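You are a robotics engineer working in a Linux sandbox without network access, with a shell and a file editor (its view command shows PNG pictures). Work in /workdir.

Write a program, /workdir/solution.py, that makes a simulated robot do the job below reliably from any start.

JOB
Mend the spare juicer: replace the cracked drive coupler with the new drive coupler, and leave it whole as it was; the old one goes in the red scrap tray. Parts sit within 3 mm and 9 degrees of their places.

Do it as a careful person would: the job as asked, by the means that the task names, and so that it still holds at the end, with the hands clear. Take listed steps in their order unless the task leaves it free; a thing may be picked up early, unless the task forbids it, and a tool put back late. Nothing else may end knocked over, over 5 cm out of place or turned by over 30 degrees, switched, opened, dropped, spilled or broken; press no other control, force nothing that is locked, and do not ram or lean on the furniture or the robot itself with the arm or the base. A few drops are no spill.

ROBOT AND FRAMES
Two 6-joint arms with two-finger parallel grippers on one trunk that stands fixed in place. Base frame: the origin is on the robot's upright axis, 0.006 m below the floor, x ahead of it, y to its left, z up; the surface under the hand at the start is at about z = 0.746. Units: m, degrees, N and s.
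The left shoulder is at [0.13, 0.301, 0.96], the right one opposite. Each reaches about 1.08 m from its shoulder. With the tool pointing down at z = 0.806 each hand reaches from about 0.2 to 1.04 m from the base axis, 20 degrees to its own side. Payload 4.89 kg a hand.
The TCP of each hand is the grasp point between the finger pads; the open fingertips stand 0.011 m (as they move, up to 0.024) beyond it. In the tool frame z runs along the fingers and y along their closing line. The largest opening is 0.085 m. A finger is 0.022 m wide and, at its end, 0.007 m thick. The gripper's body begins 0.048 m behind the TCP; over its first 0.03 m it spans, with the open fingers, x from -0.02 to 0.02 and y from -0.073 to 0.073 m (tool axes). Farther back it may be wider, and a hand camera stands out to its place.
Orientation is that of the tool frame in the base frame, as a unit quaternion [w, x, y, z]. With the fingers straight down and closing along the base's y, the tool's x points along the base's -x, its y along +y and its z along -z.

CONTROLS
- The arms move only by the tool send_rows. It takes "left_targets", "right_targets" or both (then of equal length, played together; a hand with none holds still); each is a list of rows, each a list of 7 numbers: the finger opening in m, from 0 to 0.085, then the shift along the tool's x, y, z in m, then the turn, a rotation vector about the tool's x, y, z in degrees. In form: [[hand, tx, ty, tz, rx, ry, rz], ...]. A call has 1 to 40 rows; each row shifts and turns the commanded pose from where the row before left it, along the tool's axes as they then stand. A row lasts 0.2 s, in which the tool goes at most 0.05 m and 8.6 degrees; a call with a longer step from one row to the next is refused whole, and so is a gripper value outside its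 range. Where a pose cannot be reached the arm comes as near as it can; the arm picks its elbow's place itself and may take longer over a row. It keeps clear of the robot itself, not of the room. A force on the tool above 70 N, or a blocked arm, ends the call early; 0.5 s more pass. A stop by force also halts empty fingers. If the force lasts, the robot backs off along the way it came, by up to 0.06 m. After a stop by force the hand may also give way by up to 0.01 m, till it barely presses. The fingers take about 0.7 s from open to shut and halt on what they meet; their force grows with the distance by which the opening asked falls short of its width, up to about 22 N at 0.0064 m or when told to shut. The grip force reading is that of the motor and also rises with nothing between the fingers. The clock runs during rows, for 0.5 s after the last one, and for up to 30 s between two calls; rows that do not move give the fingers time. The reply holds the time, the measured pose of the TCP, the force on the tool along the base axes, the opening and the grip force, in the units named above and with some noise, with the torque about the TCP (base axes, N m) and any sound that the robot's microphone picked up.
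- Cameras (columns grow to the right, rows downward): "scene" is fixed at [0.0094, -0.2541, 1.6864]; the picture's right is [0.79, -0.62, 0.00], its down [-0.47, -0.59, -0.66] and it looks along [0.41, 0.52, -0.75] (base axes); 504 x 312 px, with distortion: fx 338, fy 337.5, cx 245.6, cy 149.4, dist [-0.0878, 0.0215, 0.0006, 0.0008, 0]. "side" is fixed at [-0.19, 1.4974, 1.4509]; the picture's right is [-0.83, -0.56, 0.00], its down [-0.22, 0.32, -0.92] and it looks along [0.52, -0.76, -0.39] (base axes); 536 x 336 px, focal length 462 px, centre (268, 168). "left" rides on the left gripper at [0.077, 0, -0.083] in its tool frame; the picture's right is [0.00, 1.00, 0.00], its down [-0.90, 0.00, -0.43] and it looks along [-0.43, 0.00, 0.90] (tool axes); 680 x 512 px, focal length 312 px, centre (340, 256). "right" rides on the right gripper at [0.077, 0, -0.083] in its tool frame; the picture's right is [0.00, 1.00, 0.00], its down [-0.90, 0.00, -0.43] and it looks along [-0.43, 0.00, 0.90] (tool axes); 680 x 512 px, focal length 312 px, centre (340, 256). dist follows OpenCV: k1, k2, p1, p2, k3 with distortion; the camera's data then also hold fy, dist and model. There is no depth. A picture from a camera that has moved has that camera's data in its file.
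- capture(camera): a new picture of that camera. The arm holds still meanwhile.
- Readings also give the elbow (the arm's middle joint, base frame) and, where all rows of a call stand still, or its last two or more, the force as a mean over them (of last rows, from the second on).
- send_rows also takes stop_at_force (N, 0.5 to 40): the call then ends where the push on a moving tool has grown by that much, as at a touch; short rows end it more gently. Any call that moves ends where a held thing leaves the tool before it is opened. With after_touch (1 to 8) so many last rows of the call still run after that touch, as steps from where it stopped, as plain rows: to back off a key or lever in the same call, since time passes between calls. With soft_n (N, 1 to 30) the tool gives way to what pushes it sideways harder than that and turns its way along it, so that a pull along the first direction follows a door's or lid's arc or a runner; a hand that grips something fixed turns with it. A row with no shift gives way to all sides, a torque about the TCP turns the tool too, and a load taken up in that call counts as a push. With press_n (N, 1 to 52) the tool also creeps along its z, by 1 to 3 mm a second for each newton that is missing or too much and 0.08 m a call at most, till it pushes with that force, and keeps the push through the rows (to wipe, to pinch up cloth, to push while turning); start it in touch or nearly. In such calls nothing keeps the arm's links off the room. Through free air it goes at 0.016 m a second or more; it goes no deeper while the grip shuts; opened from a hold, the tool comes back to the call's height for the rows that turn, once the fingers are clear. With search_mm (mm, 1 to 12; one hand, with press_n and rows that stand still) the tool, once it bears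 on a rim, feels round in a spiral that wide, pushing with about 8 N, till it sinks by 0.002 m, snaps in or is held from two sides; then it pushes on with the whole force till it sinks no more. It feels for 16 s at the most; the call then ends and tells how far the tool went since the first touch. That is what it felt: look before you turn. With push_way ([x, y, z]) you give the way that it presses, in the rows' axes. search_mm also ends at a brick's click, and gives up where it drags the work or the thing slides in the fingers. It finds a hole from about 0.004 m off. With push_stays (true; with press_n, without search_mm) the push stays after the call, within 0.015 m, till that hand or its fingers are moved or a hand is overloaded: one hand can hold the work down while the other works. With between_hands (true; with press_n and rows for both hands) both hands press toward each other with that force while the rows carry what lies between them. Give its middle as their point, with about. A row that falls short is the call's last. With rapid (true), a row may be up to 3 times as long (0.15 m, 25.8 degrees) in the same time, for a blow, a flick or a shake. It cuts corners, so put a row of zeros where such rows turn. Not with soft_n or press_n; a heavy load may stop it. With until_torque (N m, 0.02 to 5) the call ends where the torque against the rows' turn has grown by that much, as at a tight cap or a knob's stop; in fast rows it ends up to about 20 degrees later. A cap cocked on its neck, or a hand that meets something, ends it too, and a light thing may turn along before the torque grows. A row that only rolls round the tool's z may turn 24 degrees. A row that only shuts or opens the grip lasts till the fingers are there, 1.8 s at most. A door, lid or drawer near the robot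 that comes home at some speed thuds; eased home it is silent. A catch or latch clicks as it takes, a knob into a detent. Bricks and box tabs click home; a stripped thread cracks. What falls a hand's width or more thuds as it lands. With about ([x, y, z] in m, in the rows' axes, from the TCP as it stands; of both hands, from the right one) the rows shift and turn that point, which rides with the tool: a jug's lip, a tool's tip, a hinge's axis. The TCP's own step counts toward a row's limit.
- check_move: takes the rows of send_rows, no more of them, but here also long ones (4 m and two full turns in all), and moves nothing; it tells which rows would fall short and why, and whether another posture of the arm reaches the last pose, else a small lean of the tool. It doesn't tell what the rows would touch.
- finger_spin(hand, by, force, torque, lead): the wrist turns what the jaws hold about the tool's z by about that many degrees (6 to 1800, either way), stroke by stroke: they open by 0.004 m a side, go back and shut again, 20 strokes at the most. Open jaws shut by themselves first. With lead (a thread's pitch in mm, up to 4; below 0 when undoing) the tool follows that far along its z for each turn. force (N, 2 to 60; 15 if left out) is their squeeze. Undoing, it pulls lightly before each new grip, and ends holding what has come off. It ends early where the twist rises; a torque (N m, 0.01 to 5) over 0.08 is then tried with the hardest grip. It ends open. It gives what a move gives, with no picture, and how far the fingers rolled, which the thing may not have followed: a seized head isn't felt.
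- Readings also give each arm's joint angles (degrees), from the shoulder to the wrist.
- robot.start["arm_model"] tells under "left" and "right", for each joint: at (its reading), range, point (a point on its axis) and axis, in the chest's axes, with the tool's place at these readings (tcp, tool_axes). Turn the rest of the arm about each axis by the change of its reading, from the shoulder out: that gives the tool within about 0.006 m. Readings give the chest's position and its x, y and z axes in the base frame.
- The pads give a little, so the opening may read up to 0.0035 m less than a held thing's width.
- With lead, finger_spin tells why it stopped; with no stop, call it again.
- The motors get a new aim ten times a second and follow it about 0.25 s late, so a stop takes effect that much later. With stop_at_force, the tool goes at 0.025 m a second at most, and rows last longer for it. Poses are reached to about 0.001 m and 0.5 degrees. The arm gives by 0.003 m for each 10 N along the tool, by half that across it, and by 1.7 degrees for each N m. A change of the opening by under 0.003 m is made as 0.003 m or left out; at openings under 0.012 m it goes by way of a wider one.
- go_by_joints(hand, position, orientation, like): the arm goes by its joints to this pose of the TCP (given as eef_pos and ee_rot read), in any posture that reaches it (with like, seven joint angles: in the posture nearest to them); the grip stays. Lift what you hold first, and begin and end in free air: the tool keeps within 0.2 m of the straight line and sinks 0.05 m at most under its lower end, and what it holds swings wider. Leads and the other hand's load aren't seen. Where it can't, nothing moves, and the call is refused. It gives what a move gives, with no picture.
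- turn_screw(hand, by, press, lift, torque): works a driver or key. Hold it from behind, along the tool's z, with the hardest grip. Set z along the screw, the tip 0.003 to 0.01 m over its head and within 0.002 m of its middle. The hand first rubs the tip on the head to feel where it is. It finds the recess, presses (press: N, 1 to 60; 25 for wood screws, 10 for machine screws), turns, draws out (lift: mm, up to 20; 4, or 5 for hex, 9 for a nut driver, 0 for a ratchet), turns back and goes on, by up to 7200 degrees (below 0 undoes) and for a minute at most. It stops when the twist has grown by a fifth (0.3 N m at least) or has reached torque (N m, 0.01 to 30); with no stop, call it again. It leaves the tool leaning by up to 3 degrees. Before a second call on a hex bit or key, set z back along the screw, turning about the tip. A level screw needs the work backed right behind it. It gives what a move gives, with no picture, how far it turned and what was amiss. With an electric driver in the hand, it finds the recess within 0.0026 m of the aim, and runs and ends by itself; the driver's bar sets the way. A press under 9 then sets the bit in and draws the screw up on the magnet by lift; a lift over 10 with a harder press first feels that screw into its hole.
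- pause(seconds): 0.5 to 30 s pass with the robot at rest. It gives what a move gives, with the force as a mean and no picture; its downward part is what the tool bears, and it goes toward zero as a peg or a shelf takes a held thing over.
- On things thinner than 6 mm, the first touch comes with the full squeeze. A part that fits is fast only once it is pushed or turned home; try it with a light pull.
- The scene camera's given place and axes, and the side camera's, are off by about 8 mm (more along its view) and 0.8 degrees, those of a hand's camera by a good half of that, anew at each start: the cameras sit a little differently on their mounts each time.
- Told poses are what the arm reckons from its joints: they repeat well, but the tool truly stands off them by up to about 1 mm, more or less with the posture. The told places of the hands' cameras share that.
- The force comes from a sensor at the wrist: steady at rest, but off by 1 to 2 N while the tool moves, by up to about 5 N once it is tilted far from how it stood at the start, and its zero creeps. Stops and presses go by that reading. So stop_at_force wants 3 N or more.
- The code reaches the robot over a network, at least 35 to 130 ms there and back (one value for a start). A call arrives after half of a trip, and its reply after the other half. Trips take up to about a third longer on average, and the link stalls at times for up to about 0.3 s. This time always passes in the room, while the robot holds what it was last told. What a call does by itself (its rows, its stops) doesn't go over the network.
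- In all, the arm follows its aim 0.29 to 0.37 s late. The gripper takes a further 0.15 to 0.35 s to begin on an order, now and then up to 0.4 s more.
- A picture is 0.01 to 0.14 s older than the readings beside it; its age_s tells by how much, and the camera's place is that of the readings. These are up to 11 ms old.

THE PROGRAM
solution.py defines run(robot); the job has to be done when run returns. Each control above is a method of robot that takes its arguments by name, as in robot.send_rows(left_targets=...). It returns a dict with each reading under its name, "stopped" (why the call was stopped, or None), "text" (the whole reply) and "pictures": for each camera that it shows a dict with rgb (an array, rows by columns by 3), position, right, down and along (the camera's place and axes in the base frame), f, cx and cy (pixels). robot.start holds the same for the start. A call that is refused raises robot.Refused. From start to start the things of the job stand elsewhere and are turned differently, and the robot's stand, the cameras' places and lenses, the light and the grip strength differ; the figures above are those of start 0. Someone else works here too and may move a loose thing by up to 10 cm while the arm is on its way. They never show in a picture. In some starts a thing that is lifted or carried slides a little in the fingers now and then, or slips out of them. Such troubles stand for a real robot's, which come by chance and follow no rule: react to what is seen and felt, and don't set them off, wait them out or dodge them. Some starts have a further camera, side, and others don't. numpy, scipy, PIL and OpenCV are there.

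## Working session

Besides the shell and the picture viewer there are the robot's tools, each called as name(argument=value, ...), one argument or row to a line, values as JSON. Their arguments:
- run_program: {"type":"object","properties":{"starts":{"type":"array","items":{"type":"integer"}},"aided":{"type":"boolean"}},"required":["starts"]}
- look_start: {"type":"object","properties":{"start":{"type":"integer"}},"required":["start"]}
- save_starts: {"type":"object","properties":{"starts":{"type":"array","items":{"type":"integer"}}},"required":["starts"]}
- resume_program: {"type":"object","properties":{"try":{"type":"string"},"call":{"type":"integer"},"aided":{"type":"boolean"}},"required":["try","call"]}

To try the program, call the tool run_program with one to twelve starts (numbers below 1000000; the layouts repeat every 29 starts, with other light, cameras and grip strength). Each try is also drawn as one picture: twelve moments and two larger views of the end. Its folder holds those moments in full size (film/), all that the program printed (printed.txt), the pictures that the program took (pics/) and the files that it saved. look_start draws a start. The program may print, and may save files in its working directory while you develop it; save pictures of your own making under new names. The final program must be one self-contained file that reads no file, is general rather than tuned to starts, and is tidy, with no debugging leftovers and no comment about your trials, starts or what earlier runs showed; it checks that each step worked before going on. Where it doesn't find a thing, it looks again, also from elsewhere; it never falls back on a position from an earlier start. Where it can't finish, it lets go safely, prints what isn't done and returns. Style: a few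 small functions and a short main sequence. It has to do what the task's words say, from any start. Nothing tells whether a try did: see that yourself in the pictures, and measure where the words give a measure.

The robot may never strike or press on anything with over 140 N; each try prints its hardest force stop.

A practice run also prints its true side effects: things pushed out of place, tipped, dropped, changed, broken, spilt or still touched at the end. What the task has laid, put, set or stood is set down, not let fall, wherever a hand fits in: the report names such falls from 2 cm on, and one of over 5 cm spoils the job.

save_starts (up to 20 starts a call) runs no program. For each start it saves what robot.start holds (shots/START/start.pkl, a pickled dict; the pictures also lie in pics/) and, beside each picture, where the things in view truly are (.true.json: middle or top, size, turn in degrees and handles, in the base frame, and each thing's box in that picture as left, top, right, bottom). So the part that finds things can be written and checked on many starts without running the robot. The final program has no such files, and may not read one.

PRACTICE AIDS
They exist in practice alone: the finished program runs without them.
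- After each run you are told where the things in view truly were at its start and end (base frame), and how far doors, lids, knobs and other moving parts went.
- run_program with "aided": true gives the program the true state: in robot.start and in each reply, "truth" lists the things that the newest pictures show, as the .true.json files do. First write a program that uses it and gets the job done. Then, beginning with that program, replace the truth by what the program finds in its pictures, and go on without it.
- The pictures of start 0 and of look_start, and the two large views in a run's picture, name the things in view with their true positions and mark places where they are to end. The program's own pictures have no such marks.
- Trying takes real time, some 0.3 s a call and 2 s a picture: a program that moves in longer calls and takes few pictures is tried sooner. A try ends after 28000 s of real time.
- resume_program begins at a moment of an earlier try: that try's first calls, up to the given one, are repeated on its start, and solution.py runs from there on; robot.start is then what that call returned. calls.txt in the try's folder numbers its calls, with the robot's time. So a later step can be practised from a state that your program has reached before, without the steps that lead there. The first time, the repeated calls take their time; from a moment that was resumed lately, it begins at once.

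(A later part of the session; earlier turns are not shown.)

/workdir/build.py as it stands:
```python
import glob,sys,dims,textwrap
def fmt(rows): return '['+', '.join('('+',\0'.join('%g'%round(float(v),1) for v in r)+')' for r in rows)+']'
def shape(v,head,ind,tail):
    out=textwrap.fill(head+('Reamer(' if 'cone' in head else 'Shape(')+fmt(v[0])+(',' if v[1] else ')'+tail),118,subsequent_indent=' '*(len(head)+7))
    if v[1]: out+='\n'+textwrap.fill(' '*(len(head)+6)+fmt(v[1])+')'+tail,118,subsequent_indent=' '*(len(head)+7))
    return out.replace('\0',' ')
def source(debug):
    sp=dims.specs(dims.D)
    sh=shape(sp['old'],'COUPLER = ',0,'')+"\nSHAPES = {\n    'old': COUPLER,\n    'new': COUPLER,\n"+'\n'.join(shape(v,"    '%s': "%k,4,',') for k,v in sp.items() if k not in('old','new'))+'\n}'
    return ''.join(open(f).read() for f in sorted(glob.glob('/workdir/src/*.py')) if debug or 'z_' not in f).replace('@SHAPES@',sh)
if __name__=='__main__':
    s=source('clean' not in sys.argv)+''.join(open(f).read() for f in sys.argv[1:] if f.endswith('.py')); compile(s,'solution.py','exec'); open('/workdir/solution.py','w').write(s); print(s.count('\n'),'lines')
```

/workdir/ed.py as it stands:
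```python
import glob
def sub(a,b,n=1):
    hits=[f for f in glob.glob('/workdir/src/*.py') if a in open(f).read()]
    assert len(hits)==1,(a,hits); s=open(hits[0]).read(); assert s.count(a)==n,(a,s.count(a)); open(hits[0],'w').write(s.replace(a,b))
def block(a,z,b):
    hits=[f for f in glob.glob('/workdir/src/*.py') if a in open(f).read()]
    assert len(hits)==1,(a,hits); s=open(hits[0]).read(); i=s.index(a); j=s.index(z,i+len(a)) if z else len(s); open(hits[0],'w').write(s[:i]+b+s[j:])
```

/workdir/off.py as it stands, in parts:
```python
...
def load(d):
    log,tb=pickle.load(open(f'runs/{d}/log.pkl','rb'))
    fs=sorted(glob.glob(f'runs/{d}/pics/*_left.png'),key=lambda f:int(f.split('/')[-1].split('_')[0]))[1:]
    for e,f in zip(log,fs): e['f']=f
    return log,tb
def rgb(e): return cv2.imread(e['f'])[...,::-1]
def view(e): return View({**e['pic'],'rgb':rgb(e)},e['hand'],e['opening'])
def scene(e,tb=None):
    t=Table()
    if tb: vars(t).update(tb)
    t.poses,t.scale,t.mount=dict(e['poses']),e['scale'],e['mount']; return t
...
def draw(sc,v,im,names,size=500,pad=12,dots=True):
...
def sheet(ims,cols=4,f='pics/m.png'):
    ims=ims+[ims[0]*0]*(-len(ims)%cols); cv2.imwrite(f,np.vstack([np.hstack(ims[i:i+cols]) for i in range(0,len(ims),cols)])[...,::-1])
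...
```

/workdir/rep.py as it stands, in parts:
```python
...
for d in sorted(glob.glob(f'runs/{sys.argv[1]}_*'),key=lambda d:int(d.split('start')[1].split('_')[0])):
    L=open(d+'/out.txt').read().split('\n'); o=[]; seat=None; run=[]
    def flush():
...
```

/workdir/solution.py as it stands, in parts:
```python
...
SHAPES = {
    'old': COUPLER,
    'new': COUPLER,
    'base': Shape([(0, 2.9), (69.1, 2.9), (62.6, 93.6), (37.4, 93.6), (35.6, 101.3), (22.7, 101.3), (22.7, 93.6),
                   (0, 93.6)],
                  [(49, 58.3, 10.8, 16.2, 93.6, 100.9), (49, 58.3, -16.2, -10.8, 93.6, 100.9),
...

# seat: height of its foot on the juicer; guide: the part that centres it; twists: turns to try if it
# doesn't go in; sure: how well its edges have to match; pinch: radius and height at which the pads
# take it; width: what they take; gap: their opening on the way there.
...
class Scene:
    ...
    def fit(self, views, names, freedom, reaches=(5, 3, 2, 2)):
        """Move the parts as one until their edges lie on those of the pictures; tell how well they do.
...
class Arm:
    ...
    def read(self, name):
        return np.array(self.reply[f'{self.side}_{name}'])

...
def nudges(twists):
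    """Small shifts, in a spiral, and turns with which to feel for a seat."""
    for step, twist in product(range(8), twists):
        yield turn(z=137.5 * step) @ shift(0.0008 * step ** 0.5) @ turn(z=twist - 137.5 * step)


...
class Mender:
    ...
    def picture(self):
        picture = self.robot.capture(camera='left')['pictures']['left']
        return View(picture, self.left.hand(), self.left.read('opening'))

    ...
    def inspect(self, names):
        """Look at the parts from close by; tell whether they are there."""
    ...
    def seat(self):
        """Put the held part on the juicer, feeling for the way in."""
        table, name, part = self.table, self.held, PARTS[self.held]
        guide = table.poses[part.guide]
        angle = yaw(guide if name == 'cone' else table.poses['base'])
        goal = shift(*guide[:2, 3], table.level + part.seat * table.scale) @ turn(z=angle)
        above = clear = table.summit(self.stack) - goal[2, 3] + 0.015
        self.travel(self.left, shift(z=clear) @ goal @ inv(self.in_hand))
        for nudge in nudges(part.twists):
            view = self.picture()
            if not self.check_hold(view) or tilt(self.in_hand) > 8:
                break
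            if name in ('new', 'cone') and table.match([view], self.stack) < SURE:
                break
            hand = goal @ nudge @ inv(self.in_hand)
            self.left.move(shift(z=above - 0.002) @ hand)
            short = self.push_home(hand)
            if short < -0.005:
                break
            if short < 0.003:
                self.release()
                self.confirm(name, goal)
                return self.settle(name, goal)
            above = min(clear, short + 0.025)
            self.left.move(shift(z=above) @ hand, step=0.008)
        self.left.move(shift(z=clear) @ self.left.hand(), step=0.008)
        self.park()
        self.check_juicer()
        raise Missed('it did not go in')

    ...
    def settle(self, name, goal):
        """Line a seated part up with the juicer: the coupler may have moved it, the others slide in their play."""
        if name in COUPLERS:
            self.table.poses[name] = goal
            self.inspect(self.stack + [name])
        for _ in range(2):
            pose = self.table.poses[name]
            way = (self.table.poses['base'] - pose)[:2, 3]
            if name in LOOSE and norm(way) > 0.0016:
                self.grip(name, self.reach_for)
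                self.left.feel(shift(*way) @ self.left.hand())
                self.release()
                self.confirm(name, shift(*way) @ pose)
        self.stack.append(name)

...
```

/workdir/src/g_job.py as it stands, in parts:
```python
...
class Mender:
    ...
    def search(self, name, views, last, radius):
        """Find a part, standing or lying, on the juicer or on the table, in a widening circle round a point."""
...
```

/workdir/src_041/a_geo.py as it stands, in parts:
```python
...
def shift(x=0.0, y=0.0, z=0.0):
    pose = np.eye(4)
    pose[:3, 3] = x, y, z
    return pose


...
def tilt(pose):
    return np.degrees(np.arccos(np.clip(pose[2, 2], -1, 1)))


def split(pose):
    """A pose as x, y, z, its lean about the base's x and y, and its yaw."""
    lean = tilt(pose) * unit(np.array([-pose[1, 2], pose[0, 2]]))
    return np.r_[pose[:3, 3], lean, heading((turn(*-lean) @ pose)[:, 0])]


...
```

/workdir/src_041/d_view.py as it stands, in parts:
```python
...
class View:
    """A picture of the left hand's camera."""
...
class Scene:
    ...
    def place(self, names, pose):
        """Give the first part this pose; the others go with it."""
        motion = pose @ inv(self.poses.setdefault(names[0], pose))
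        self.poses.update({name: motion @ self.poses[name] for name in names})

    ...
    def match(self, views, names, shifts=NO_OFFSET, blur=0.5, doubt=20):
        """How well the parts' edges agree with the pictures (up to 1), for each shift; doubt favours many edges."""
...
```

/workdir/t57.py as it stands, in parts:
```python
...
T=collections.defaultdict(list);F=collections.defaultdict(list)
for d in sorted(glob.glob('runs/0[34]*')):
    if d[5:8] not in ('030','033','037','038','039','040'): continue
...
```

run_program(
  starts=[4000,4001,4002,4003,4004,4005,4006,4007,4008,4009,4010,4011],
)

```text
start 4000: the program ran to its end; ended at 682 s after 249 calls; force stops 0; side effects: none; picture: runs/041_start4000/film.png
truly, at the start (base frame, m): spare juicer middle [0.688, 0.168, 0.803], turned -34.0 degrees; new drive coupler middle [0.48, 0.325, 0.777], turned 177.0 degrees; juicer bowl middle [0.679, 0.156, 0.868], turned -34.0 degrees; pulp strainer middle [0.688, 0.168, 0.897], turned -34.0 degrees; reamer cone middle [0.688, 0.168, 0.913], turned -34.0 degrees; juicer cover middle [0.688, 0.168, 0.935], turned -34.0 degrees; scrap tray top [0.629, -0.169, 0.749], turned -76.0 degrees; red scrap tray middle [0.629, -0.169, 0.761], turned -76.0 degrees
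truly, at the end (base frame, m): spare juicer middle [0.674, 0.109, 0.803], turned -37.0 degrees; new drive coupler middle [0.675, 0.109, 0.873], turned 144.0 degrees; juicer bowl middle [0.665, 0.096, 0.868], turned -37.0 degrees; pulp strainer middle [0.674, 0.108, 0.897], turned -37.0 degrees; reamer cone middle [0.675, 0.109, 0.914], turned -36.0 degrees; juicer cover middle [0.675, 0.109, 0.935], turned -36.0 degrees; cracked drive coupler middle [0.63, -0.172, 0.781], turned -34.0 degrees; scrap tray top [0.629, -0.169, 0.749], turned -76.0 degrees; red scrap tray middle [0.629, -0.169, 0.761], turned -76.0 degrees
The juicer is mended.

start 4001: the program ran to its end; ended at 535 s after 204 calls; force stops 0; side effects: none; picture: runs/041_start4001/film.png
truly, at the start (base frame, m): spare juicer middle [0.759, 0.17, 0.811], turned -149.0 degrees; new drive coupler middle [0.811, 0.325, 0.784], turned -30.0 degrees; juicer bowl middle [0.751, 0.183, 0.879], turned -149.0 degrees; pulp strainer middle [0.759, 0.17, 0.909], turned -149.0 degrees; reamer cone middle [0.759, 0.17, 0.925], turned -149.0 degrees; juicer cover middle [0.759, 0.17, 0.948], turned -149.0 degrees; scrap tray top [0.49, -0.138, 0.753], turned -125.0 degrees; red scrap tray middle [0.49, -0.138, 0.764], turned -125.0 degrees
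truly, at the end (base frame, m): spare juicer middle [0.758, 0.17, 0.811], turned -149.0 degrees; new drive coupler middle [0.759, 0.17, 0.884], turned -60.0 degrees; juicer bowl middle [0.75, 0.185, 0.879], turned -149.0 degrees; pulp strainer middle [0.759, 0.171, 0.909], turned -152.0 degrees; reamer cone middle [0.759, 0.171, 0.926], turned -149.0 degrees; juicer cover middle [0.759, 0.17, 0.948], turned -149.0 degrees; cracked drive coupler middle [0.491, -0.139, 0.787], turned -150.0 degrees; scrap tray top [0.49, -0.138, 0.753], turned -125.0 degrees; spare juicer leaflet middle [1.108, 0.151, 0.88], turned -112.0 degrees
The juicer is mended.

start 4002: the program ran to its end; ended at 591 s after 210 calls; force stops 0; side effects: none; picture: runs/041_start4002/film.png
truly, at the start (base frame, m): spare juicer middle [0.472, 0.342, 0.804], turned -49.0 degrees; new drive coupler middle [0.322, 0.452, 0.778], turned 20.0 degrees; juicer bowl middle [0.461, 0.332, 0.867], turned -49.0 degrees; pulp strainer middle [0.472, 0.342, 0.895], turned -49.0 degrees; reamer cone middle [0.472, 0.342, 0.911], turned -49.0 degrees; juicer cover middle [0.472, 0.342, 0.933], turned -49.0 degrees; scrap tray top [0.404, -0.042, 0.751], turned -79.0 degrees; spare juicer leaflet middle [0.684, 0.702, 0.89], turned -90.0 degrees; red scrap tray middle [0.404, -0.042, 0.762], turned -79.0 degrees
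truly, at the end (base frame, m): spare juicer middle [0.472, 0.342, 0.804], turned -49.0 degrees; new drive coupler middle [0.472, 0.341, 0.872], turned 41.0 degrees; juicer bowl middle [0.461, 0.332, 0.867], turned -50.0 degrees; pulp strainer middle [0.472, 0.341, 0.895], turned -47.0 degrees; reamer cone middle [0.472, 0.341, 0.911], turned -48.0 degrees; juicer cover middle [0.472, 0.341, 0.933], turned -48.0 degrees; cracked drive coupler middle [0.404, -0.045, 0.782], turned -48.0 degrees; scrap tray top [0.404, -0.042, 0.751], turned -79.0 degrees
The juicer is mended.

start 4003: the program ran to its end; ended at 525 s after 200 calls; force stops 0; side effects: none; picture: runs/041_start4003/film.png
truly, at the start (base frame, m): spare juicer middle [0.708, 0.138, 0.808], turned -110.0 degrees; new drive coupler middle [0.542, 0.447, 0.782], turned 174.0 degrees; juicer bowl middle [0.694, 0.144, 0.874], turned -110.0 degrees; pulp strainer middle [0.708, 0.138, 0.903], turned -110.0 degrees; reamer cone middle [0.708, 0.138, 0.919], turned -110.0 degrees; juicer cover middle [0.708, 0.138, 0.941], turned -110.0 degrees; scrap tray top [0.602, -0.145, 0.753], turned -84.0 degrees; red scrap tray middle [0.602, -0.145, 0.764], turned -84.0 degrees
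truly, at the end (base frame, m): spare juicer middle [0.649, 0.084, 0.808], turned -110.0 degrees; new drive coupler middle [0.649, 0.083, 0.879], turned 160.0 degrees; juicer bowl middle [0.634, 0.09, 0.874], turned -110.0 degrees; pulp strainer middle [0.649, 0.085, 0.903], turned -109.0 degrees; reamer cone middle [0.649, 0.084, 0.919], turned -110.0 degrees; juicer cover middle [0.649, 0.085, 0.941], turned -110.0 degrees; cracked drive coupler middle [0.602, -0.147, 0.786], turned -110.0 degrees; scrap tray top [0.602, -0.145, 0.753], turned -84.0 degrees; red scrap tray middle [0.602, -0.145, 0.764], turned -84.0 degrees
The juicer is mended.

start 4004: the program ran to its end; ended at 582 s after 217 calls; force stops 0; side effects: none; picture: runs/041_start4004/film.png
truly, at the start (base frame, m): spare juicer middle [0.592, 0.161, 0.796], turned -91.0 degrees; new drive coupler middle [0.471, 0.312, 0.769], turned -87.0 degrees; juicer bowl middle [0.577, 0.161, 0.864], turned -91.0 degrees; pulp strainer middle [0.592, 0.161, 0.894], turned -91.0 degrees; reamer cone middle [0.592, 0.161, 0.911], turned -91.0 degrees; juicer cover middle [0.592, 0.161, 0.935], turned -91.0 degrees; scrap tray top [0.462, -0.178, 0.738], turned -81.0 degrees; red scrap tray middle [0.462, -0.178, 0.749], turned -81.0 degrees; spare juicer leaflet middle [0.665, 0.577, 0.863], turned -93.0 degrees
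truly, at the end (base frame, m): spare juicer middle [0.661, 0.151, 0.796], turned -92.0 degrees; new drive coupler middle [0.661, 0.15, 0.87], turned -93.0 degrees; juicer bowl middle [0.646, 0.151, 0.864], turned -93.0 degrees; pulp strainer middle [0.661, 0.151, 0.894], turned -92.0 degrees; reamer cone middle [0.66, 0.151, 0.912], turned -93.0 degrees; juicer cover middle [0.659, 0.151, 0.935], turned -93.0 degrees; cracked drive coupler middle [0.464, -0.181, 0.773], turned -91.0 degrees; scrap tray top [0.463, -0.178, 0.738], turned -81.0 degrees
cone: stopped in row 7 (left hand): the held thing left the tool; the commanded pose is now the measured one; trying again
The juicer is mended.

start 4005: the program ran to its end; ended at 542 s after 209 calls; force stops 0; side effects: none; picture: runs/041_start4005/film.png
truly, at the start (base frame, m): spare juicer middle [0.85, 0.193, 0.8], turned -4.0 degrees; new drive coupler middle [0.798, 0.35, 0.773], turned -123.0 degrees; juicer bowl middle [0.849, 0.178, 0.867], turned -4.0 degrees; pulp strainer middle [0.85, 0.193, 0.897], turned -4.0 degrees; reamer cone middle [0.85, 0.193, 0.913], turned -4.0 degrees; juicer cover middle [0.85, 0.193, 0.936], turned -4.0 degrees; scrap tray top [0.73, -0.191, 0.744], turned -84.0 degrees
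truly, at the end (base frame, m): spare juicer middle [0.85, 0.193, 0.8], turned -4.0 degrees; new drive coupler middle [0.85, 0.192, 0.872], turned -94.0 degrees; juicer bowl middle [0.849, 0.176, 0.867], turned -4.0 degrees; pulp strainer middle [0.85, 0.192, 0.897], turned -6.0 degrees; reamer cone middle [0.85, 0.193, 0.913], turned -4.0 degrees; juicer cover middle [0.85, 0.193, 0.936], turned -4.0 degrees; cracked drive coupler middle [0.73, -0.194, 0.777], turned -4.0 degrees; scrap tray top [0.73, -0.191, 0.744], turned -84.0 degrees
The juicer is mended.

start 4006: the program ran to its end; ended at 646 s after 251 calls; force stops 0; side effects: none; picture: runs/041_start4006/film.png
truly, at the start (base frame, m): spare juicer middle [0.818, 0.155, 0.798], turned -77.0 degrees; new drive coupler middle [0.628, 0.332, 0.771], turned -22.0 degrees; juicer bowl middle [0.803, 0.152, 0.868], turned -77.0 degrees; pulp strainer middle [0.818, 0.155, 0.899], turned -77.0 degrees; reamer cone middle [0.818, 0.155, 0.916], turned -77.0 degrees; juicer cover middle [0.818, 0.155, 0.94], turned -77.0 degrees; scrap tray top [0.734, -0.146, 0.74], turned -79.0 degrees; red scrap tray middle [0.734, -0.146, 0.751], turned -79.0 degrees
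truly, at the end (base frame, m): spare juicer middle [0.817, 0.155, 0.798], turned -77.0 degrees; new drive coupler middle [0.818, 0.155, 0.874], turned 13.0 degrees; juicer bowl middle [0.802, 0.152, 0.868], turned -78.0 degrees; pulp strainer middle [0.817, 0.156, 0.899], turned -72.0 degrees; reamer cone middle [0.818, 0.155, 0.917], turned -77.0 degrees; juicer cover middle [0.818, 0.156, 0.94], turned -77.0 degrees; cracked drive coupler middle [0.735, -0.147, 0.775], turned -76.0 degrees; scrap tray top [0.734, -0.146, 0.74], turned -79.0 degrees
new coupler: stopped in row 7 (left hand): the held thing left the tool; the commanded pose is now the measured one; trying again
The juicer is mended.

start 4007: the program ran to its end; ended at 532 s after 195 calls; force stops 0; side effects: none; picture: runs/041_start4007/film.png
truly, at the start (base frame, m): spare juicer middle [0.717, 0.182, 0.796], turned -83.0 degrees; new drive coupler middle [0.494, 0.221, 0.769], turned 87.0 degrees; juicer bowl middle [0.701, 0.18, 0.866], turned -83.0 degrees; pulp strainer middle [0.717, 0.182, 0.897], turned -83.0 degrees; reamer cone middle [0.717, 0.182, 0.914], turned -83.0 degrees; juicer cover middle [0.717, 0.182, 0.938], turned -83.0 degrees; scrap tray top [0.454, -0.182, 0.738], turned -97.0 degrees; red scrap tray middle [0.454, -0.182, 0.749], turned -97.0 degrees
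truly, at the end (base frame, m): spare juicer middle [0.717, 0.182, 0.796], turned -83.0 degrees; new drive coupler middle [0.717, 0.181, 0.871], turned 96.0 degrees; juicer bowl middle [0.701, 0.179, 0.866], turned -85.0 degrees; pulp strainer middle [0.717, 0.181, 0.897], turned -81.0 degrees; reamer cone middle [0.716, 0.181, 0.915], turned -84.0 degrees; juicer cover middle [0.718, 0.181, 0.938], turned -85.0 degrees; cracked drive coupler middle [0.454, -0.186, 0.773], turned -84.0 degrees; scrap tray top [0.454, -0.182, 0.738], turned -97.0 degrees; spare juicer leaflet middle [0.968, 0.402, 0.875], turned -98.0 degrees
The juicer is mended.

start 4008: the program ran to its end; ended at 540 s after 202 calls; force stops 0; side effects: none; picture: runs/041_start4008/film.png
truly, at the start (base frame, m): spare juicer middle [0.552, 0.209, 0.804], turned -103.0 degrees; new drive coupler middle [0.372, 0.336, 0.779], turned 116.0 degrees; juicer bowl middle [0.538, 0.213, 0.867], turned -103.0 degrees; pulp strainer middle [0.552, 0.209, 0.895], turned -103.0 degrees; reamer cone middle [0.552, 0.209, 0.91], turned -103.0 degrees; juicer cover middle [0.552, 0.209, 0.932], turned -103.0 degrees; scrap tray top [0.367, -0.169, 0.752], turned -85.0 degrees; red scrap tray middle [0.367, -0.169, 0.763], turned -85.0 degrees; spare juicer leaflet middle [0.609, 0.565, 0.876], turned -97.0 degrees
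truly, at the end (base frame, m): spare juicer middle [0.553, 0.209, 0.804], turned -105.0 degrees; new drive coupler middle [0.553, 0.209, 0.872], turned 76.0 degrees; juicer bowl middle [0.539, 0.212, 0.867], turned -105.0 degrees; pulp strainer middle [0.552, 0.209, 0.895], turned -100.0 degrees; reamer cone middle [0.553, 0.208, 0.911], turned -104.0 degrees; juicer cover middle [0.553, 0.209, 0.932], turned -104.0 degrees; cracked drive coupler middle [0.368, -0.172, 0.783], turned -103.0 degrees; scrap tray top [0.367, -0.169, 0.752], turned -85.0 degrees
The juicer is mended.

start 4009: the program ran to its end; ended at 712 s after 291 calls; force stops 0; side effects: none; picture: runs/041_start4009/film.png
truly, at the start (base frame, m): spare juicer middle [0.823, 0.129, 0.806], turned 152.0 degrees; new drive coupler middle [0.962, 0.345, 0.779], turned 124.0 degrees; juicer bowl middle [0.83, 0.143, 0.875], turned 152.0 degrees; pulp strainer middle [0.823, 0.129, 0.905], turned 152.0 degrees; reamer cone middle [0.823, 0.129, 0.922], turned 152.0 degrees; juicer cover middle [0.823, 0.129, 0.945], turned 152.0 degrees; scrap tray top [0.492, -0.134, 0.749], turned -129.0 degrees; red scrap tray middle [0.492, -0.134, 0.759], turned -129.0 degrees
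truly, at the end (base frame, m): spare juicer middle [0.823, 0.129, 0.806], turned 152.0 degrees; new drive coupler middle [0.823, 0.129, 0.881], turned 152.0 degrees; juicer bowl middle [0.83, 0.143, 0.875], turned 152.0 degrees; pulp strainer middle [0.822, 0.13, 0.905], turned 151.0 degrees; reamer cone middle [0.824, 0.129, 0.923], turned 152.0 degrees; juicer cover middle [0.822, 0.13, 0.945], turned 152.0 degrees; cracked drive coupler middle [0.491, -0.135, 0.783], turned 151.0 degrees; scrap tray top [0.492, -0.134, 0.749], turned -129.0 degrees; spare juicer leaflet middle [1.177, 0.09, 0.872], turned -146.0 degrees
The juicer is mended.

start 4010: the program ran to its end; ended at 541 s after 194 calls; force stops 0; side effects: none; picture: runs/041_start4010/film.png
truly, at the start (base frame, m): spare juicer middle [0.397, 0.191, 0.802], turned -93.0 degrees; new drive coupler middle [0.443, 0.318, 0.776], turned -134.0 degrees; juicer bowl middle [0.382, 0.191, 0.867], turned -93.0 degrees; pulp strainer middle [0.397, 0.191, 0.896], turned -93.0 degrees; reamer cone middle [0.397, 0.191, 0.912], turned -93.0 degrees; juicer cover middle [0.397, 0.191, 0.934], turned -93.0 degrees; scrap tray top [0.313, -0.127, 0.748], turned -96.0 degrees; spare juicer leaflet middle [0.742, 0.381, 0.879], turned -85.0 degrees; red scrap tray middle [0.313, -0.127, 0.759], turned -96.0 degrees
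truly, at the end (base frame, m): spare juicer middle [0.397, 0.191, 0.802], turned -93.0 degrees; juicer bowl middle [0.383, 0.192, 0.867], turned -92.0 degrees; pulp strainer middle [0.398, 0.191, 0.896], turned -91.0 degrees; reamer cone middle [0.397, 0.19, 0.912], turned -92.0 degrees; juicer cover middle [0.397, 0.191, 0.934], turned -92.0 degrees; cracked drive coupler middle [0.315, -0.129, 0.78], turned -92.0 degrees; scrap tray top [0.313, -0.127, 0.748], turned -96.0 degrees
The juicer is mended.

start 4011: the program ran to its end; ended at 562 s after 232 calls; force stops 0; side effects: none; picture: runs/041_start4011/film.png
truly, at the start (base frame, m): spare juicer middle [0.843, 0.236, 0.792], turned -85.0 degrees; new drive coupler middle [0.713, 0.271, 0.766], turned 14.0 degrees; juicer bowl middle [0.829, 0.234, 0.855], turned -85.0 degrees; pulp strainer middle [0.843, 0.236, 0.883], turned -85.0 degrees; reamer cone middle [0.843, 0.236, 0.898], turned -85.0 degrees; juicer cover middle [0.843, 0.236, 0.92], turned -85.0 degrees; scrap tray top [0.729, -0.239, 0.739], turned -90.0 degrees; red scrap tray middle [0.729, -0.239, 0.749], turned -90.0 degrees
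truly, at the end (base frame, m): spare juicer middle [0.843, 0.236, 0.792], turned -85.0 degrees; new drive coupler middle [0.843, 0.236, 0.859], turned 5.0 degrees; juicer bowl middle [0.828, 0.235, 0.855], turned -84.0 degrees; pulp strainer middle [0.844, 0.235, 0.883], turned -85.0 degrees; reamer cone middle [0.843, 0.236, 0.899], turned -84.0 degrees; juicer cover middle [0.845, 0.235, 0.92], turned -82.0 degrees; cracked drive coupler middle [0.726, -0.24, 0.77], turned -85.0 degrees; scrap tray top [0.729, -0.239, 0.739], turned -90.0 degrees; spare juicer leaflet middle [1.088, 0.406, 0.86], turned -72.0 degrees
The juicer is mended.
```

```bash
cd /workdir && ls runs/041_start4003 runs/041_start4003/film | tr '\n' ' '; python3 - <<'E'
import glob,cv2,numpy as np
def pics(d): return sorted(glob.glob(f'runs/{d}/pics/*_left.png'),key=lambda f:int(f.split('/')[-1].split('_')[0]))[1:]
for d in ('4000','4003','4004','4009','4010'):
    fs=pics('041_start'+d); print(d,len(fs))
    ims=[cv2.putText(cv2.resize(cv2.imread(f)[:400,90:590],(125,100),interpolation=cv2.INTER_AREA),str(i),(2,12),0,0.45,(0,255,255)) for i,f in enumerate(fs)][7:]
    ims+=[ims[0]*0]*(-len(ims)%15); cv2.imwrite(f'pics/s{d}.png',np.vstack([np.hstack(ims[i:i+15]) for i in range(0,len(ims),15)]))
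E
```

```text
runs/041_start4003: calls.txt film film.png pics printed.txt solution.py  runs/041_start4003/film: 00_0s.png 01_20s.png 02_83s.png 03_102s.png 04_128s.png 05_169s.png 06_205s.png 07_261s.png 08_314s.png 09_377s.png 10_465s.png 11_525s.png 4000 69
4003 56
4004 60
4009 78
4010 54
```

View /workdir/pics/s4003.png

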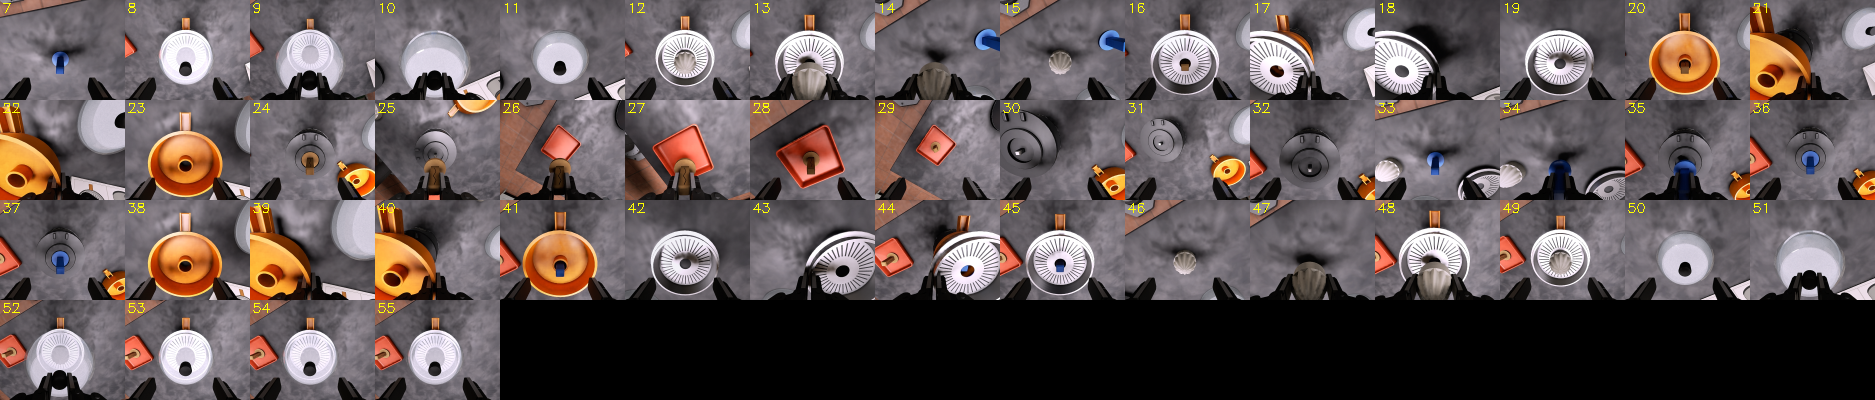

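View /workdir/pics/s4010.png

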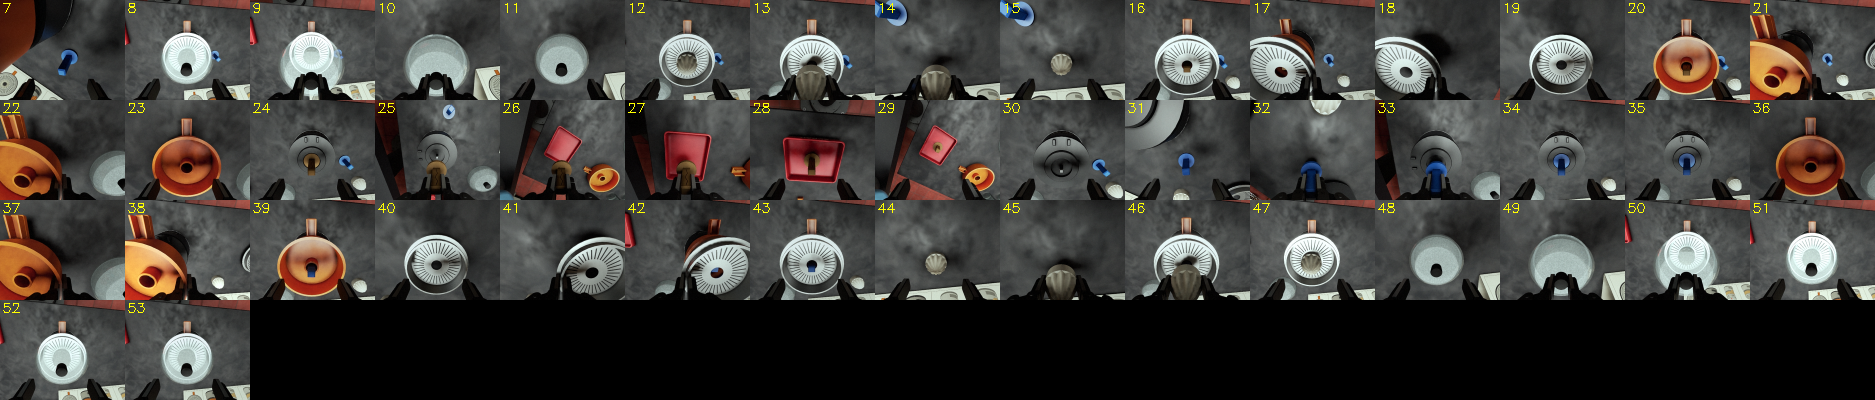

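View /workdir/pics/s4009.png

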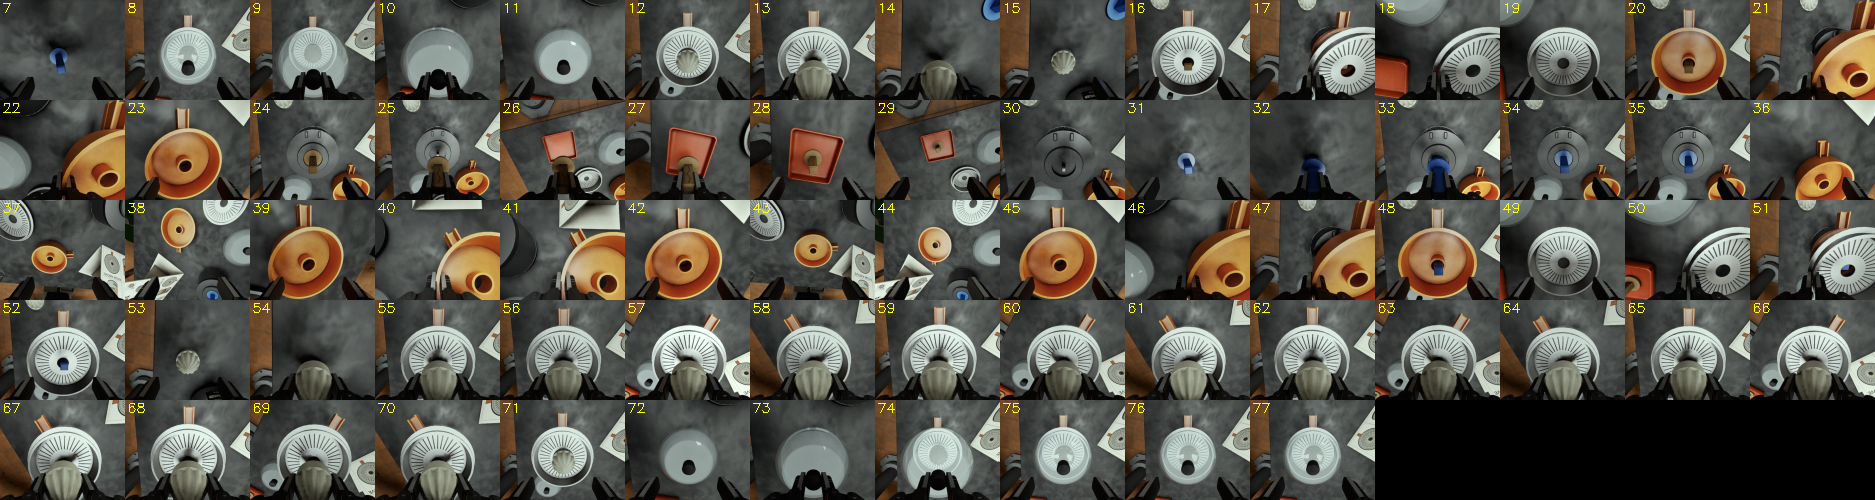

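```bash
cd /workdir && python3 build.py
```

```text
1266 lines
```

run_program(
  starts=[4009,4011],
  aided=true,
)

```text
start 4009: the program ran to its end; ended at 498 s after 197 calls; force stops 0; side effects: none; picture: runs/042_start4009/film.png
truly, at the start (base frame, m): spare juicer middle [0.823, 0.129, 0.806], turned 152.0 degrees; new drive coupler middle [0.962, 0.345, 0.779], turned 124.0 degrees; juicer bowl middle [0.83, 0.143, 0.875], turned 152.0 degrees; pulp strainer middle [0.823, 0.129, 0.905], turned 152.0 degrees; reamer cone middle [0.823, 0.129, 0.922], turned 152.0 degrees; juicer cover middle [0.823, 0.129, 0.945], turned 152.0 degrees; scrap tray top [0.492, -0.134, 0.749], turned -129.0 degrees; red scrap tray middle [0.492, -0.134, 0.759], turned -129.0 degrees
truly, at the end (base frame, m): spare juicer middle [0.823, 0.129, 0.806], turned 152.0 degrees; new drive coupler middle [0.823, 0.129, 0.88], turned 152.0 degrees; juicer bowl middle [0.83, 0.143, 0.875], turned 152.0 degrees; pulp strainer middle [0.823, 0.129, 0.905], turned 151.0 degrees; reamer cone middle [0.824, 0.129, 0.923], turned 152.0 degrees; juicer cover middle [0.823, 0.129, 0.945], turned 151.0 degrees; cracked drive coupler middle [0.491, -0.136, 0.783], turned 151.0 degrees; scrap tray top [0.492, -0.134, 0.749], turned -129.0 degrees; spare juicer leaflet middle [1.177, 0.09, 0.872], turned -146.0 degrees
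The juicer is mended.

start 4011: the program ran to its end; ended at 529 s after 217 calls; force stops 0; side effects: none; picture: runs/042_start4011/film.png
truly, at the start (base frame, m): spare juicer middle [0.843, 0.236, 0.792], turned -85.0 degrees; new drive coupler middle [0.713, 0.271, 0.766], turned 14.0 degrees; juicer bowl middle [0.829, 0.234, 0.855], turned -85.0 degrees; pulp strainer middle [0.843, 0.236, 0.883], turned -85.0 degrees; reamer cone middle [0.843, 0.236, 0.898], turned -85.0 degrees; juicer cover middle [0.843, 0.236, 0.92], turned -85.0 degrees; scrap tray top [0.729, -0.239, 0.739], turned -90.0 degrees; red scrap tray middle [0.729, -0.239, 0.749], turned -90.0 degrees
truly, at the end (base frame, m): spare juicer middle [0.843, 0.236, 0.792], turned -85.0 degrees; new drive coupler middle [0.843, 0.236, 0.859], turned 5.0 degrees; juicer bowl middle [0.829, 0.235, 0.855], turned -84.0 degrees; pulp strainer middle [0.843, 0.237, 0.883], turned -81.0 degrees; reamer cone middle [0.843, 0.236, 0.898], turned -85.0 degrees; juicer cover middle [0.844, 0.236, 0.92], turned -86.0 degrees; cracked drive coupler middle [0.727, -0.24, 0.77], turned -86.0 degrees; scrap tray top [0.729, -0.239, 0.739], turned -90.0 degrees; spare juicer leaflet middle [1.088, 0.406, 0.86], turned -72.0 degrees
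The juicer is mended.
```

```bash
cd /workdir && cp final_041.py solution.py && python3 rep.py 042 && cat > t58.py <<'E'
from off import *
import re,sys
np.set_printoptions(precision=1)
rows=[]
for d in sorted(glob.glob('runs/0[34]*')):
    if d[5:8] not in ('030','033','036','037','038','039','040','042'): continue
    t=open(d+'/out.txt').read(); log,tb=load(d[5:])
    if t.count('> seat cone')!=1 or t.count('> seat strainer')!=1: continue
    a=t[t.index('> seat strainer'):t.index('> seat cone')]; b=t[t.index('> seat cone'):]
    if '> confirm' not in b: continue
    b=b[:b.index('> confirm')]; tries=b.count('felt')
    e=log[int(re.findall(r'fit p(\d+) strainer',a)[-1])]; s=scene(e,tb); v=view(e); p0=s.poses['new']
    s.fit([v],['strainer'],[.003,.003]); sc=s.fit([v],['new'],[.002,.002,0,0,0,2],reaches=(4,3,2,2))
    dd=split(inv(p0)@s.poses['new'])[[0,1,5]]*(1e3,1e3,1); n=list(nudges((0,30,-30)))[tries-1][:2,3]*1e3
    rows.append([sc,*dd,tries])
    if tries>3 or norm(dd[:2])>0.9: print(d[5:],'tries',tries,'nudge',n,'refit',dd,'%.2f'%sc)
rows=np.array(rows); print(len(rows),np.bincount(np.int32(rows[:,4]))); np.set_printoptions(precision=2); print(np.percentile(rows[:,:4],[0,10,50,90,100],axis=0))
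E
python3 t58.py
```

```text
4009 |new 23.8 0.2 -0.9 |bow 5.6 |str 5.7 |con 6.5 |cov 6.1 # 
4011 |new 14.1 0.1 -0.1 |bow 12.7 5.5 |str 5. |con 6.5 |cov 6.3 # 
033_start3007 tries 1 nudge [0. 0.] refit [ 0.9  0.3 -0.6] 0.47
033_start3011 tries 4 nudge [-0.6  0.5] refit [ 0.8  0.7 -0.1] 0.27
036_start3011 tries 1 nudge [0. 0.] refit [-1.2  0.3 -0.2] 0.45
037_start3010 tries 1 nudge [0. 0.] refit [-0.2  1.2 -1. ] 0.46
038_start3020 tries 1 nudge [0. 0.] refit [-1.1  0.5  0.1] 0.41
040_start3030 tries 7 nudge [ 0.1 -1.1] refit [-0.4 -1.6  1. ] 0.41
042_start4009 tries 1 nudge [0. 0.] refit [ 1.2 -1.   0.9] 0.40
042_start4011 tries 1 nudge [0. 0.] refit [-0.5  0.8 -0.1] 0.38
53 [ 0 50  1  0  1  0  0  1]
[[ 0.27 -1.21 -1.59 -1.17]
 [ 0.37 -0.62 -0.37 -0.39]
 [ 0.42  0.08  0.    0.21]
 [ 0.47  0.67  0.48  0.6 ]
 [ 0.49  1.17  1.21  0.97]]
```

```bash
cd /workdir && cat > t59.py <<'E'
from off import *
import json,re
np.set_printoptions(precision=1)
log,tb=load('042_start4009'); t=open('runs/042_start4009/out.txt').read()
a=t[t.index('> seat strainer'):t.index('> seat cone')]; e=log[int(re.findall(r'fit p(\d+) strainer',a)[-1])]
fs=sorted(glob.glob('runs/041_start4009/pics/*_left.png'),key=lambda f:int(f.split('/')[-1].split('_')[0]))[1:]
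j=json.load(open(fs[52][:-3]+'json')); print(list(j))
v0=view(e)
def vw(i):
    j=json.load(open(fs[i][:-3]+'json')); v=View({**e['pic'],**j,'rgb':cv2.imread(fs[i])[...,::-1]},e['hand'],0.085); v.hand=v.told@inv(v0.told)@e['hand']; return v
s=scene(e,tb); full=dict(s.poses); s.poses={k:full[k] for k in('base','new')}
def rel(): return split(inv(s.poses['base'])@s.poses['new']@shift(z=.06))[[0,1,3,4,5]]*(1e3,1e3,1,1,1)
s.fit([vw(35)],['base','new'],[.005,.005,0,0,0,2]); p=s.poses['new']
print('%.2f'%s.fit([vw(35)],['new'],[.002,.002,0,0,0,3]),rel(),'%.2f'%s.fit([vw(35)],['new'],[.002,.002,.001,3,3,3]),rel())
for i,k in ((48,'bowl'),(52,'strainer')):
    s.poses[k]=full[k]; s.poses['new']=p; s.fit([vw(i)],[k],[.003,.003,0,0,0,2]); print(i,'%.2f'%s.fit([vw(i)],['new'],[.002,.002,0,0,0,2]),rel())
print(list(nudges((0,30,-30)))[15][:2,3]*1e3)
s.poses['new']=p
sheet([draw(s,vw(52),cv2.imread(fs[52])[...,::-1],['new'],300,20),draw(scene(e,tb),v0,rgb(e),['new'],300,20)],2)
E
python3 t59.py
```

```text
['position', 'right', 'down', 'along', 'f', 'cx', 'cy', 'age_s']
0.64 [-0.  -0.4 -0.   0.  -2. ] 0.77 [ 1.5 -1.2  1.2  1.7 -0.7]
48 0.33 [ 1.9 -1.  -0.   0.   1. ]
52 0.43 [ 1.7 -1.3 -0.   0.   0.8]
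[ 1.5 -1. ]
```

View /workdir/pics/m.png

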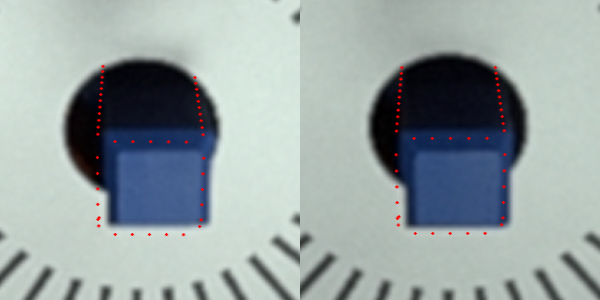

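```bash
cd /workdir && cat > t60.py <<'E'
from off import *
import re,sys
rows=[]
for d in sorted(glob.glob('runs/0[34]*')):
    if d[5:8] not in ('030','033','036','037','038','039','040','042'): continue
    t=open(d+'/out.txt').read(); log,tb=load(d[5:])
    if t.count('> seat cone')!=1 or t.count('> seat strainer')!=1: continue
    a=t[t.index('> seat strainer'):t.index('> seat cone')]; b=t[t.index('> seat cone'):]
    if '> confirm' not in b: continue
    tries=b[:b.index('> confirm')].count('felt'); c=re.search(r'fit p\d+ cone \S+ \[(.*?)\]',b[b.index('> confirm'):]); C=np.float64(c[1].split()[:2])/1e3
    e=log[int(re.findall(r'fit p(\d+) strainer',a)[-1])]; s=scene(e,tb); v=view(e); p0=s.poses['new']
    s.fit([v],['new'],[.002,.002,0,0,0,2],reaches=(4,3,2,2)); B=(inv(p0)@s.poses['new'])[:2,3]
    e=log[int(re.findall(r'fit p(\d+) base\+new ',t)[-1])]; s=scene(e,tb); s.place(['new','base'],p0); v=view(e)
    s0=s.match([v],['new'])[0]; sc=s.fit([v],['new'],[.002,.002,0,3,3,0]); A=(inv(p0)@s.poses['new']@shift(z=.0603*s.scale))[:2,3]
    rows.append([*A*1e3,*B*1e3,*(inv(p0)@shift(*C))[:2,3]*1e3,tilt(s.poses['new']),s0,sc,tries])
rows=np.array(rows); np.set_printoptions(precision=2)
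print(rows[(rows[:,-1]>1)|(norm(rows[:,:2],axis=1)>1)]); print(rows.mean(0)); print(rows.std(0))
for i in (0,1): print(np.corrcoef(rows[:,[i,2+i,4+i]].T)[[0,0,1],[1,2,2]],(rows[:,i]-rows[:,2+i]).std(),(rows[:,i]-rows[:,4+i]).std())
E
python3 t60.py
```

```text
Traceback (most recent call last):
  File "/workdir/t60.py", line 13, in <module>
    e=log[int(re.findall(r'fit p(\d+) base\+new ',t)[-1])]; s=scene(e,tb); s.place(['new','base'],p0); v=view(e)
              ~~~~~~~~~~~~~~~~~~~~~~~~~~~~~~~~~~~~~~^^^^
IndexError: list index out of range
```

```bash
cd /workdir && sed -i "s/r'fit p(\\\\d+) base\\\\+new '/r'fit p(\\\\d+) (?:base\\\\+)?new '/" t60.py && grep -n "new '" t60.py | cut -c1-90 && python3 t60.py
```

```text
13:    e=log[int(re.findall(r'fit p(\d+) (?:base\+)?new ',t)[-1])]; s=scene(e,tb); s.place
[[-2.91  0.79  0.79  0.66 -2.36  1.2   2.88  0.65  0.76  4.  ]
 [-0.98  0.49 -1.21  0.28 -0.7  -0.28  0.93  0.71  0.77  1.  ]
 [-0.55  1.25 -0.24  1.21 -0.18  0.41  1.4   0.68  0.76  1.  ]
 [ 0.39  0.26  0.44  0.23 -0.73  1.04  0.31  0.78  0.78  2.  ]
 [-1.17  0.41 -0.71  0.49 -0.08  0.08  1.    0.73  0.77  1.  ]
 [-0.77 -1.66 -0.44 -1.59 -1.02 -1.35  1.83  0.62  0.75  7.  ]
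 [ 1.04 -0.86  1.18 -0.99 -0.54 -0.52  1.22  0.68  0.76  1.  ]]
[-0.18 -0.    0.07 -0.   -0.61  0.08  0.55  0.74  0.76  1.19]
[0.61 0.43 0.53 0.43 0.45 0.45 0.47 0.03 0.01 0.91]
[0.58 0.38 0.01] 0.5271110500947799 0.6039811198226784
[0.91 0.47 0.45] 0.17970997047067938 0.4505928940293946
```

```bash
cd /workdir && cat > e32.py <<'E'
from ed import *
sub("        guide = table.poses[part.guide]\n","        guide = table.poses[part.guide] @ shift(z=SHAPES[part.guide].height)\n")
sub("            self.inspect(self.stack + [name])\n","            self.inspect(self.stack + [name])\n            self.table.fit([self.picture()], [name], [0.002, 0.002, 0, 3, 3])  # the cone has to follow its lean\n")
sub("guide: the part that centres it; twists: turns to try if it\n# doesn't go in;","guide: the part whose top centres it; twists: turns to try if it\n# doesn't go in;")
E
python3 e32.py && python3 build.py clean && awk 'length>120' solution.py; diff final_041.py solution.py; cp solution.py final_043.py; cp -r src src_043
```

```text
1199 lines
162c162
< # seat: height of its foot on the juicer; guide: the part that centres it; twists: turns to try if it
---
> # seat: height of its foot on the juicer; guide: the part whose top centres it; twists: turns to try if it
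1086c1086
<         guide = table.poses[part.guide]
---
>         guide = table.poses[part.guide] @ shift(z=SHAPES[part.guide].height)
1129a1130
>             self.table.fit([self.picture()], [name], [0.002, 0.002, 0, 3, 3])  # the cone has to follow its lean
```

run_program(
  starts=[4012],
)

```text
start 4012: the program ran to its end; ended at 553 s after 217 calls; force stops 0; side effects: none; picture: runs/043_start4012/film.png
truly, at the start (base frame, m): spare juicer middle [0.874, 0.195, 0.802], turned -64.0 degrees; new drive coupler middle [0.715, 0.318, 0.775], turned 49.0 degrees; juicer bowl middle [0.86, 0.188, 0.87], turned -64.0 degrees; pulp strainer middle [0.874, 0.195, 0.9], turned -64.0 degrees; reamer cone middle [0.874, 0.195, 0.917], turned -64.0 degrees; juicer cover middle [0.874, 0.195, 0.94], turned -64.0 degrees; scrap tray top [0.808, -0.201, 0.745], turned -80.0 degrees
truly, at the end (base frame, m): spare juicer middle [0.874, 0.195, 0.802], turned -64.0 degrees; new drive coupler middle [0.875, 0.194, 0.875], turned 27.0 degrees; juicer bowl middle [0.86, 0.188, 0.87], turned -64.0 degrees; pulp strainer middle [0.874, 0.195, 0.9], turned -63.0 degrees; reamer cone middle [0.875, 0.195, 0.917], turned -63.0 degrees; juicer cover middle [0.874, 0.194, 0.94], turned -63.0 degrees; cracked drive coupler middle [0.803, -0.196, 0.779], turned -64.0 degrees; scrap tray top [0.808, -0.201, 0.745], turned -80.0 degrees; spare juicer leaflet middle [1.131, 0.443, 0.867], turned -68.0 degrees
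The juicer is mended.
```

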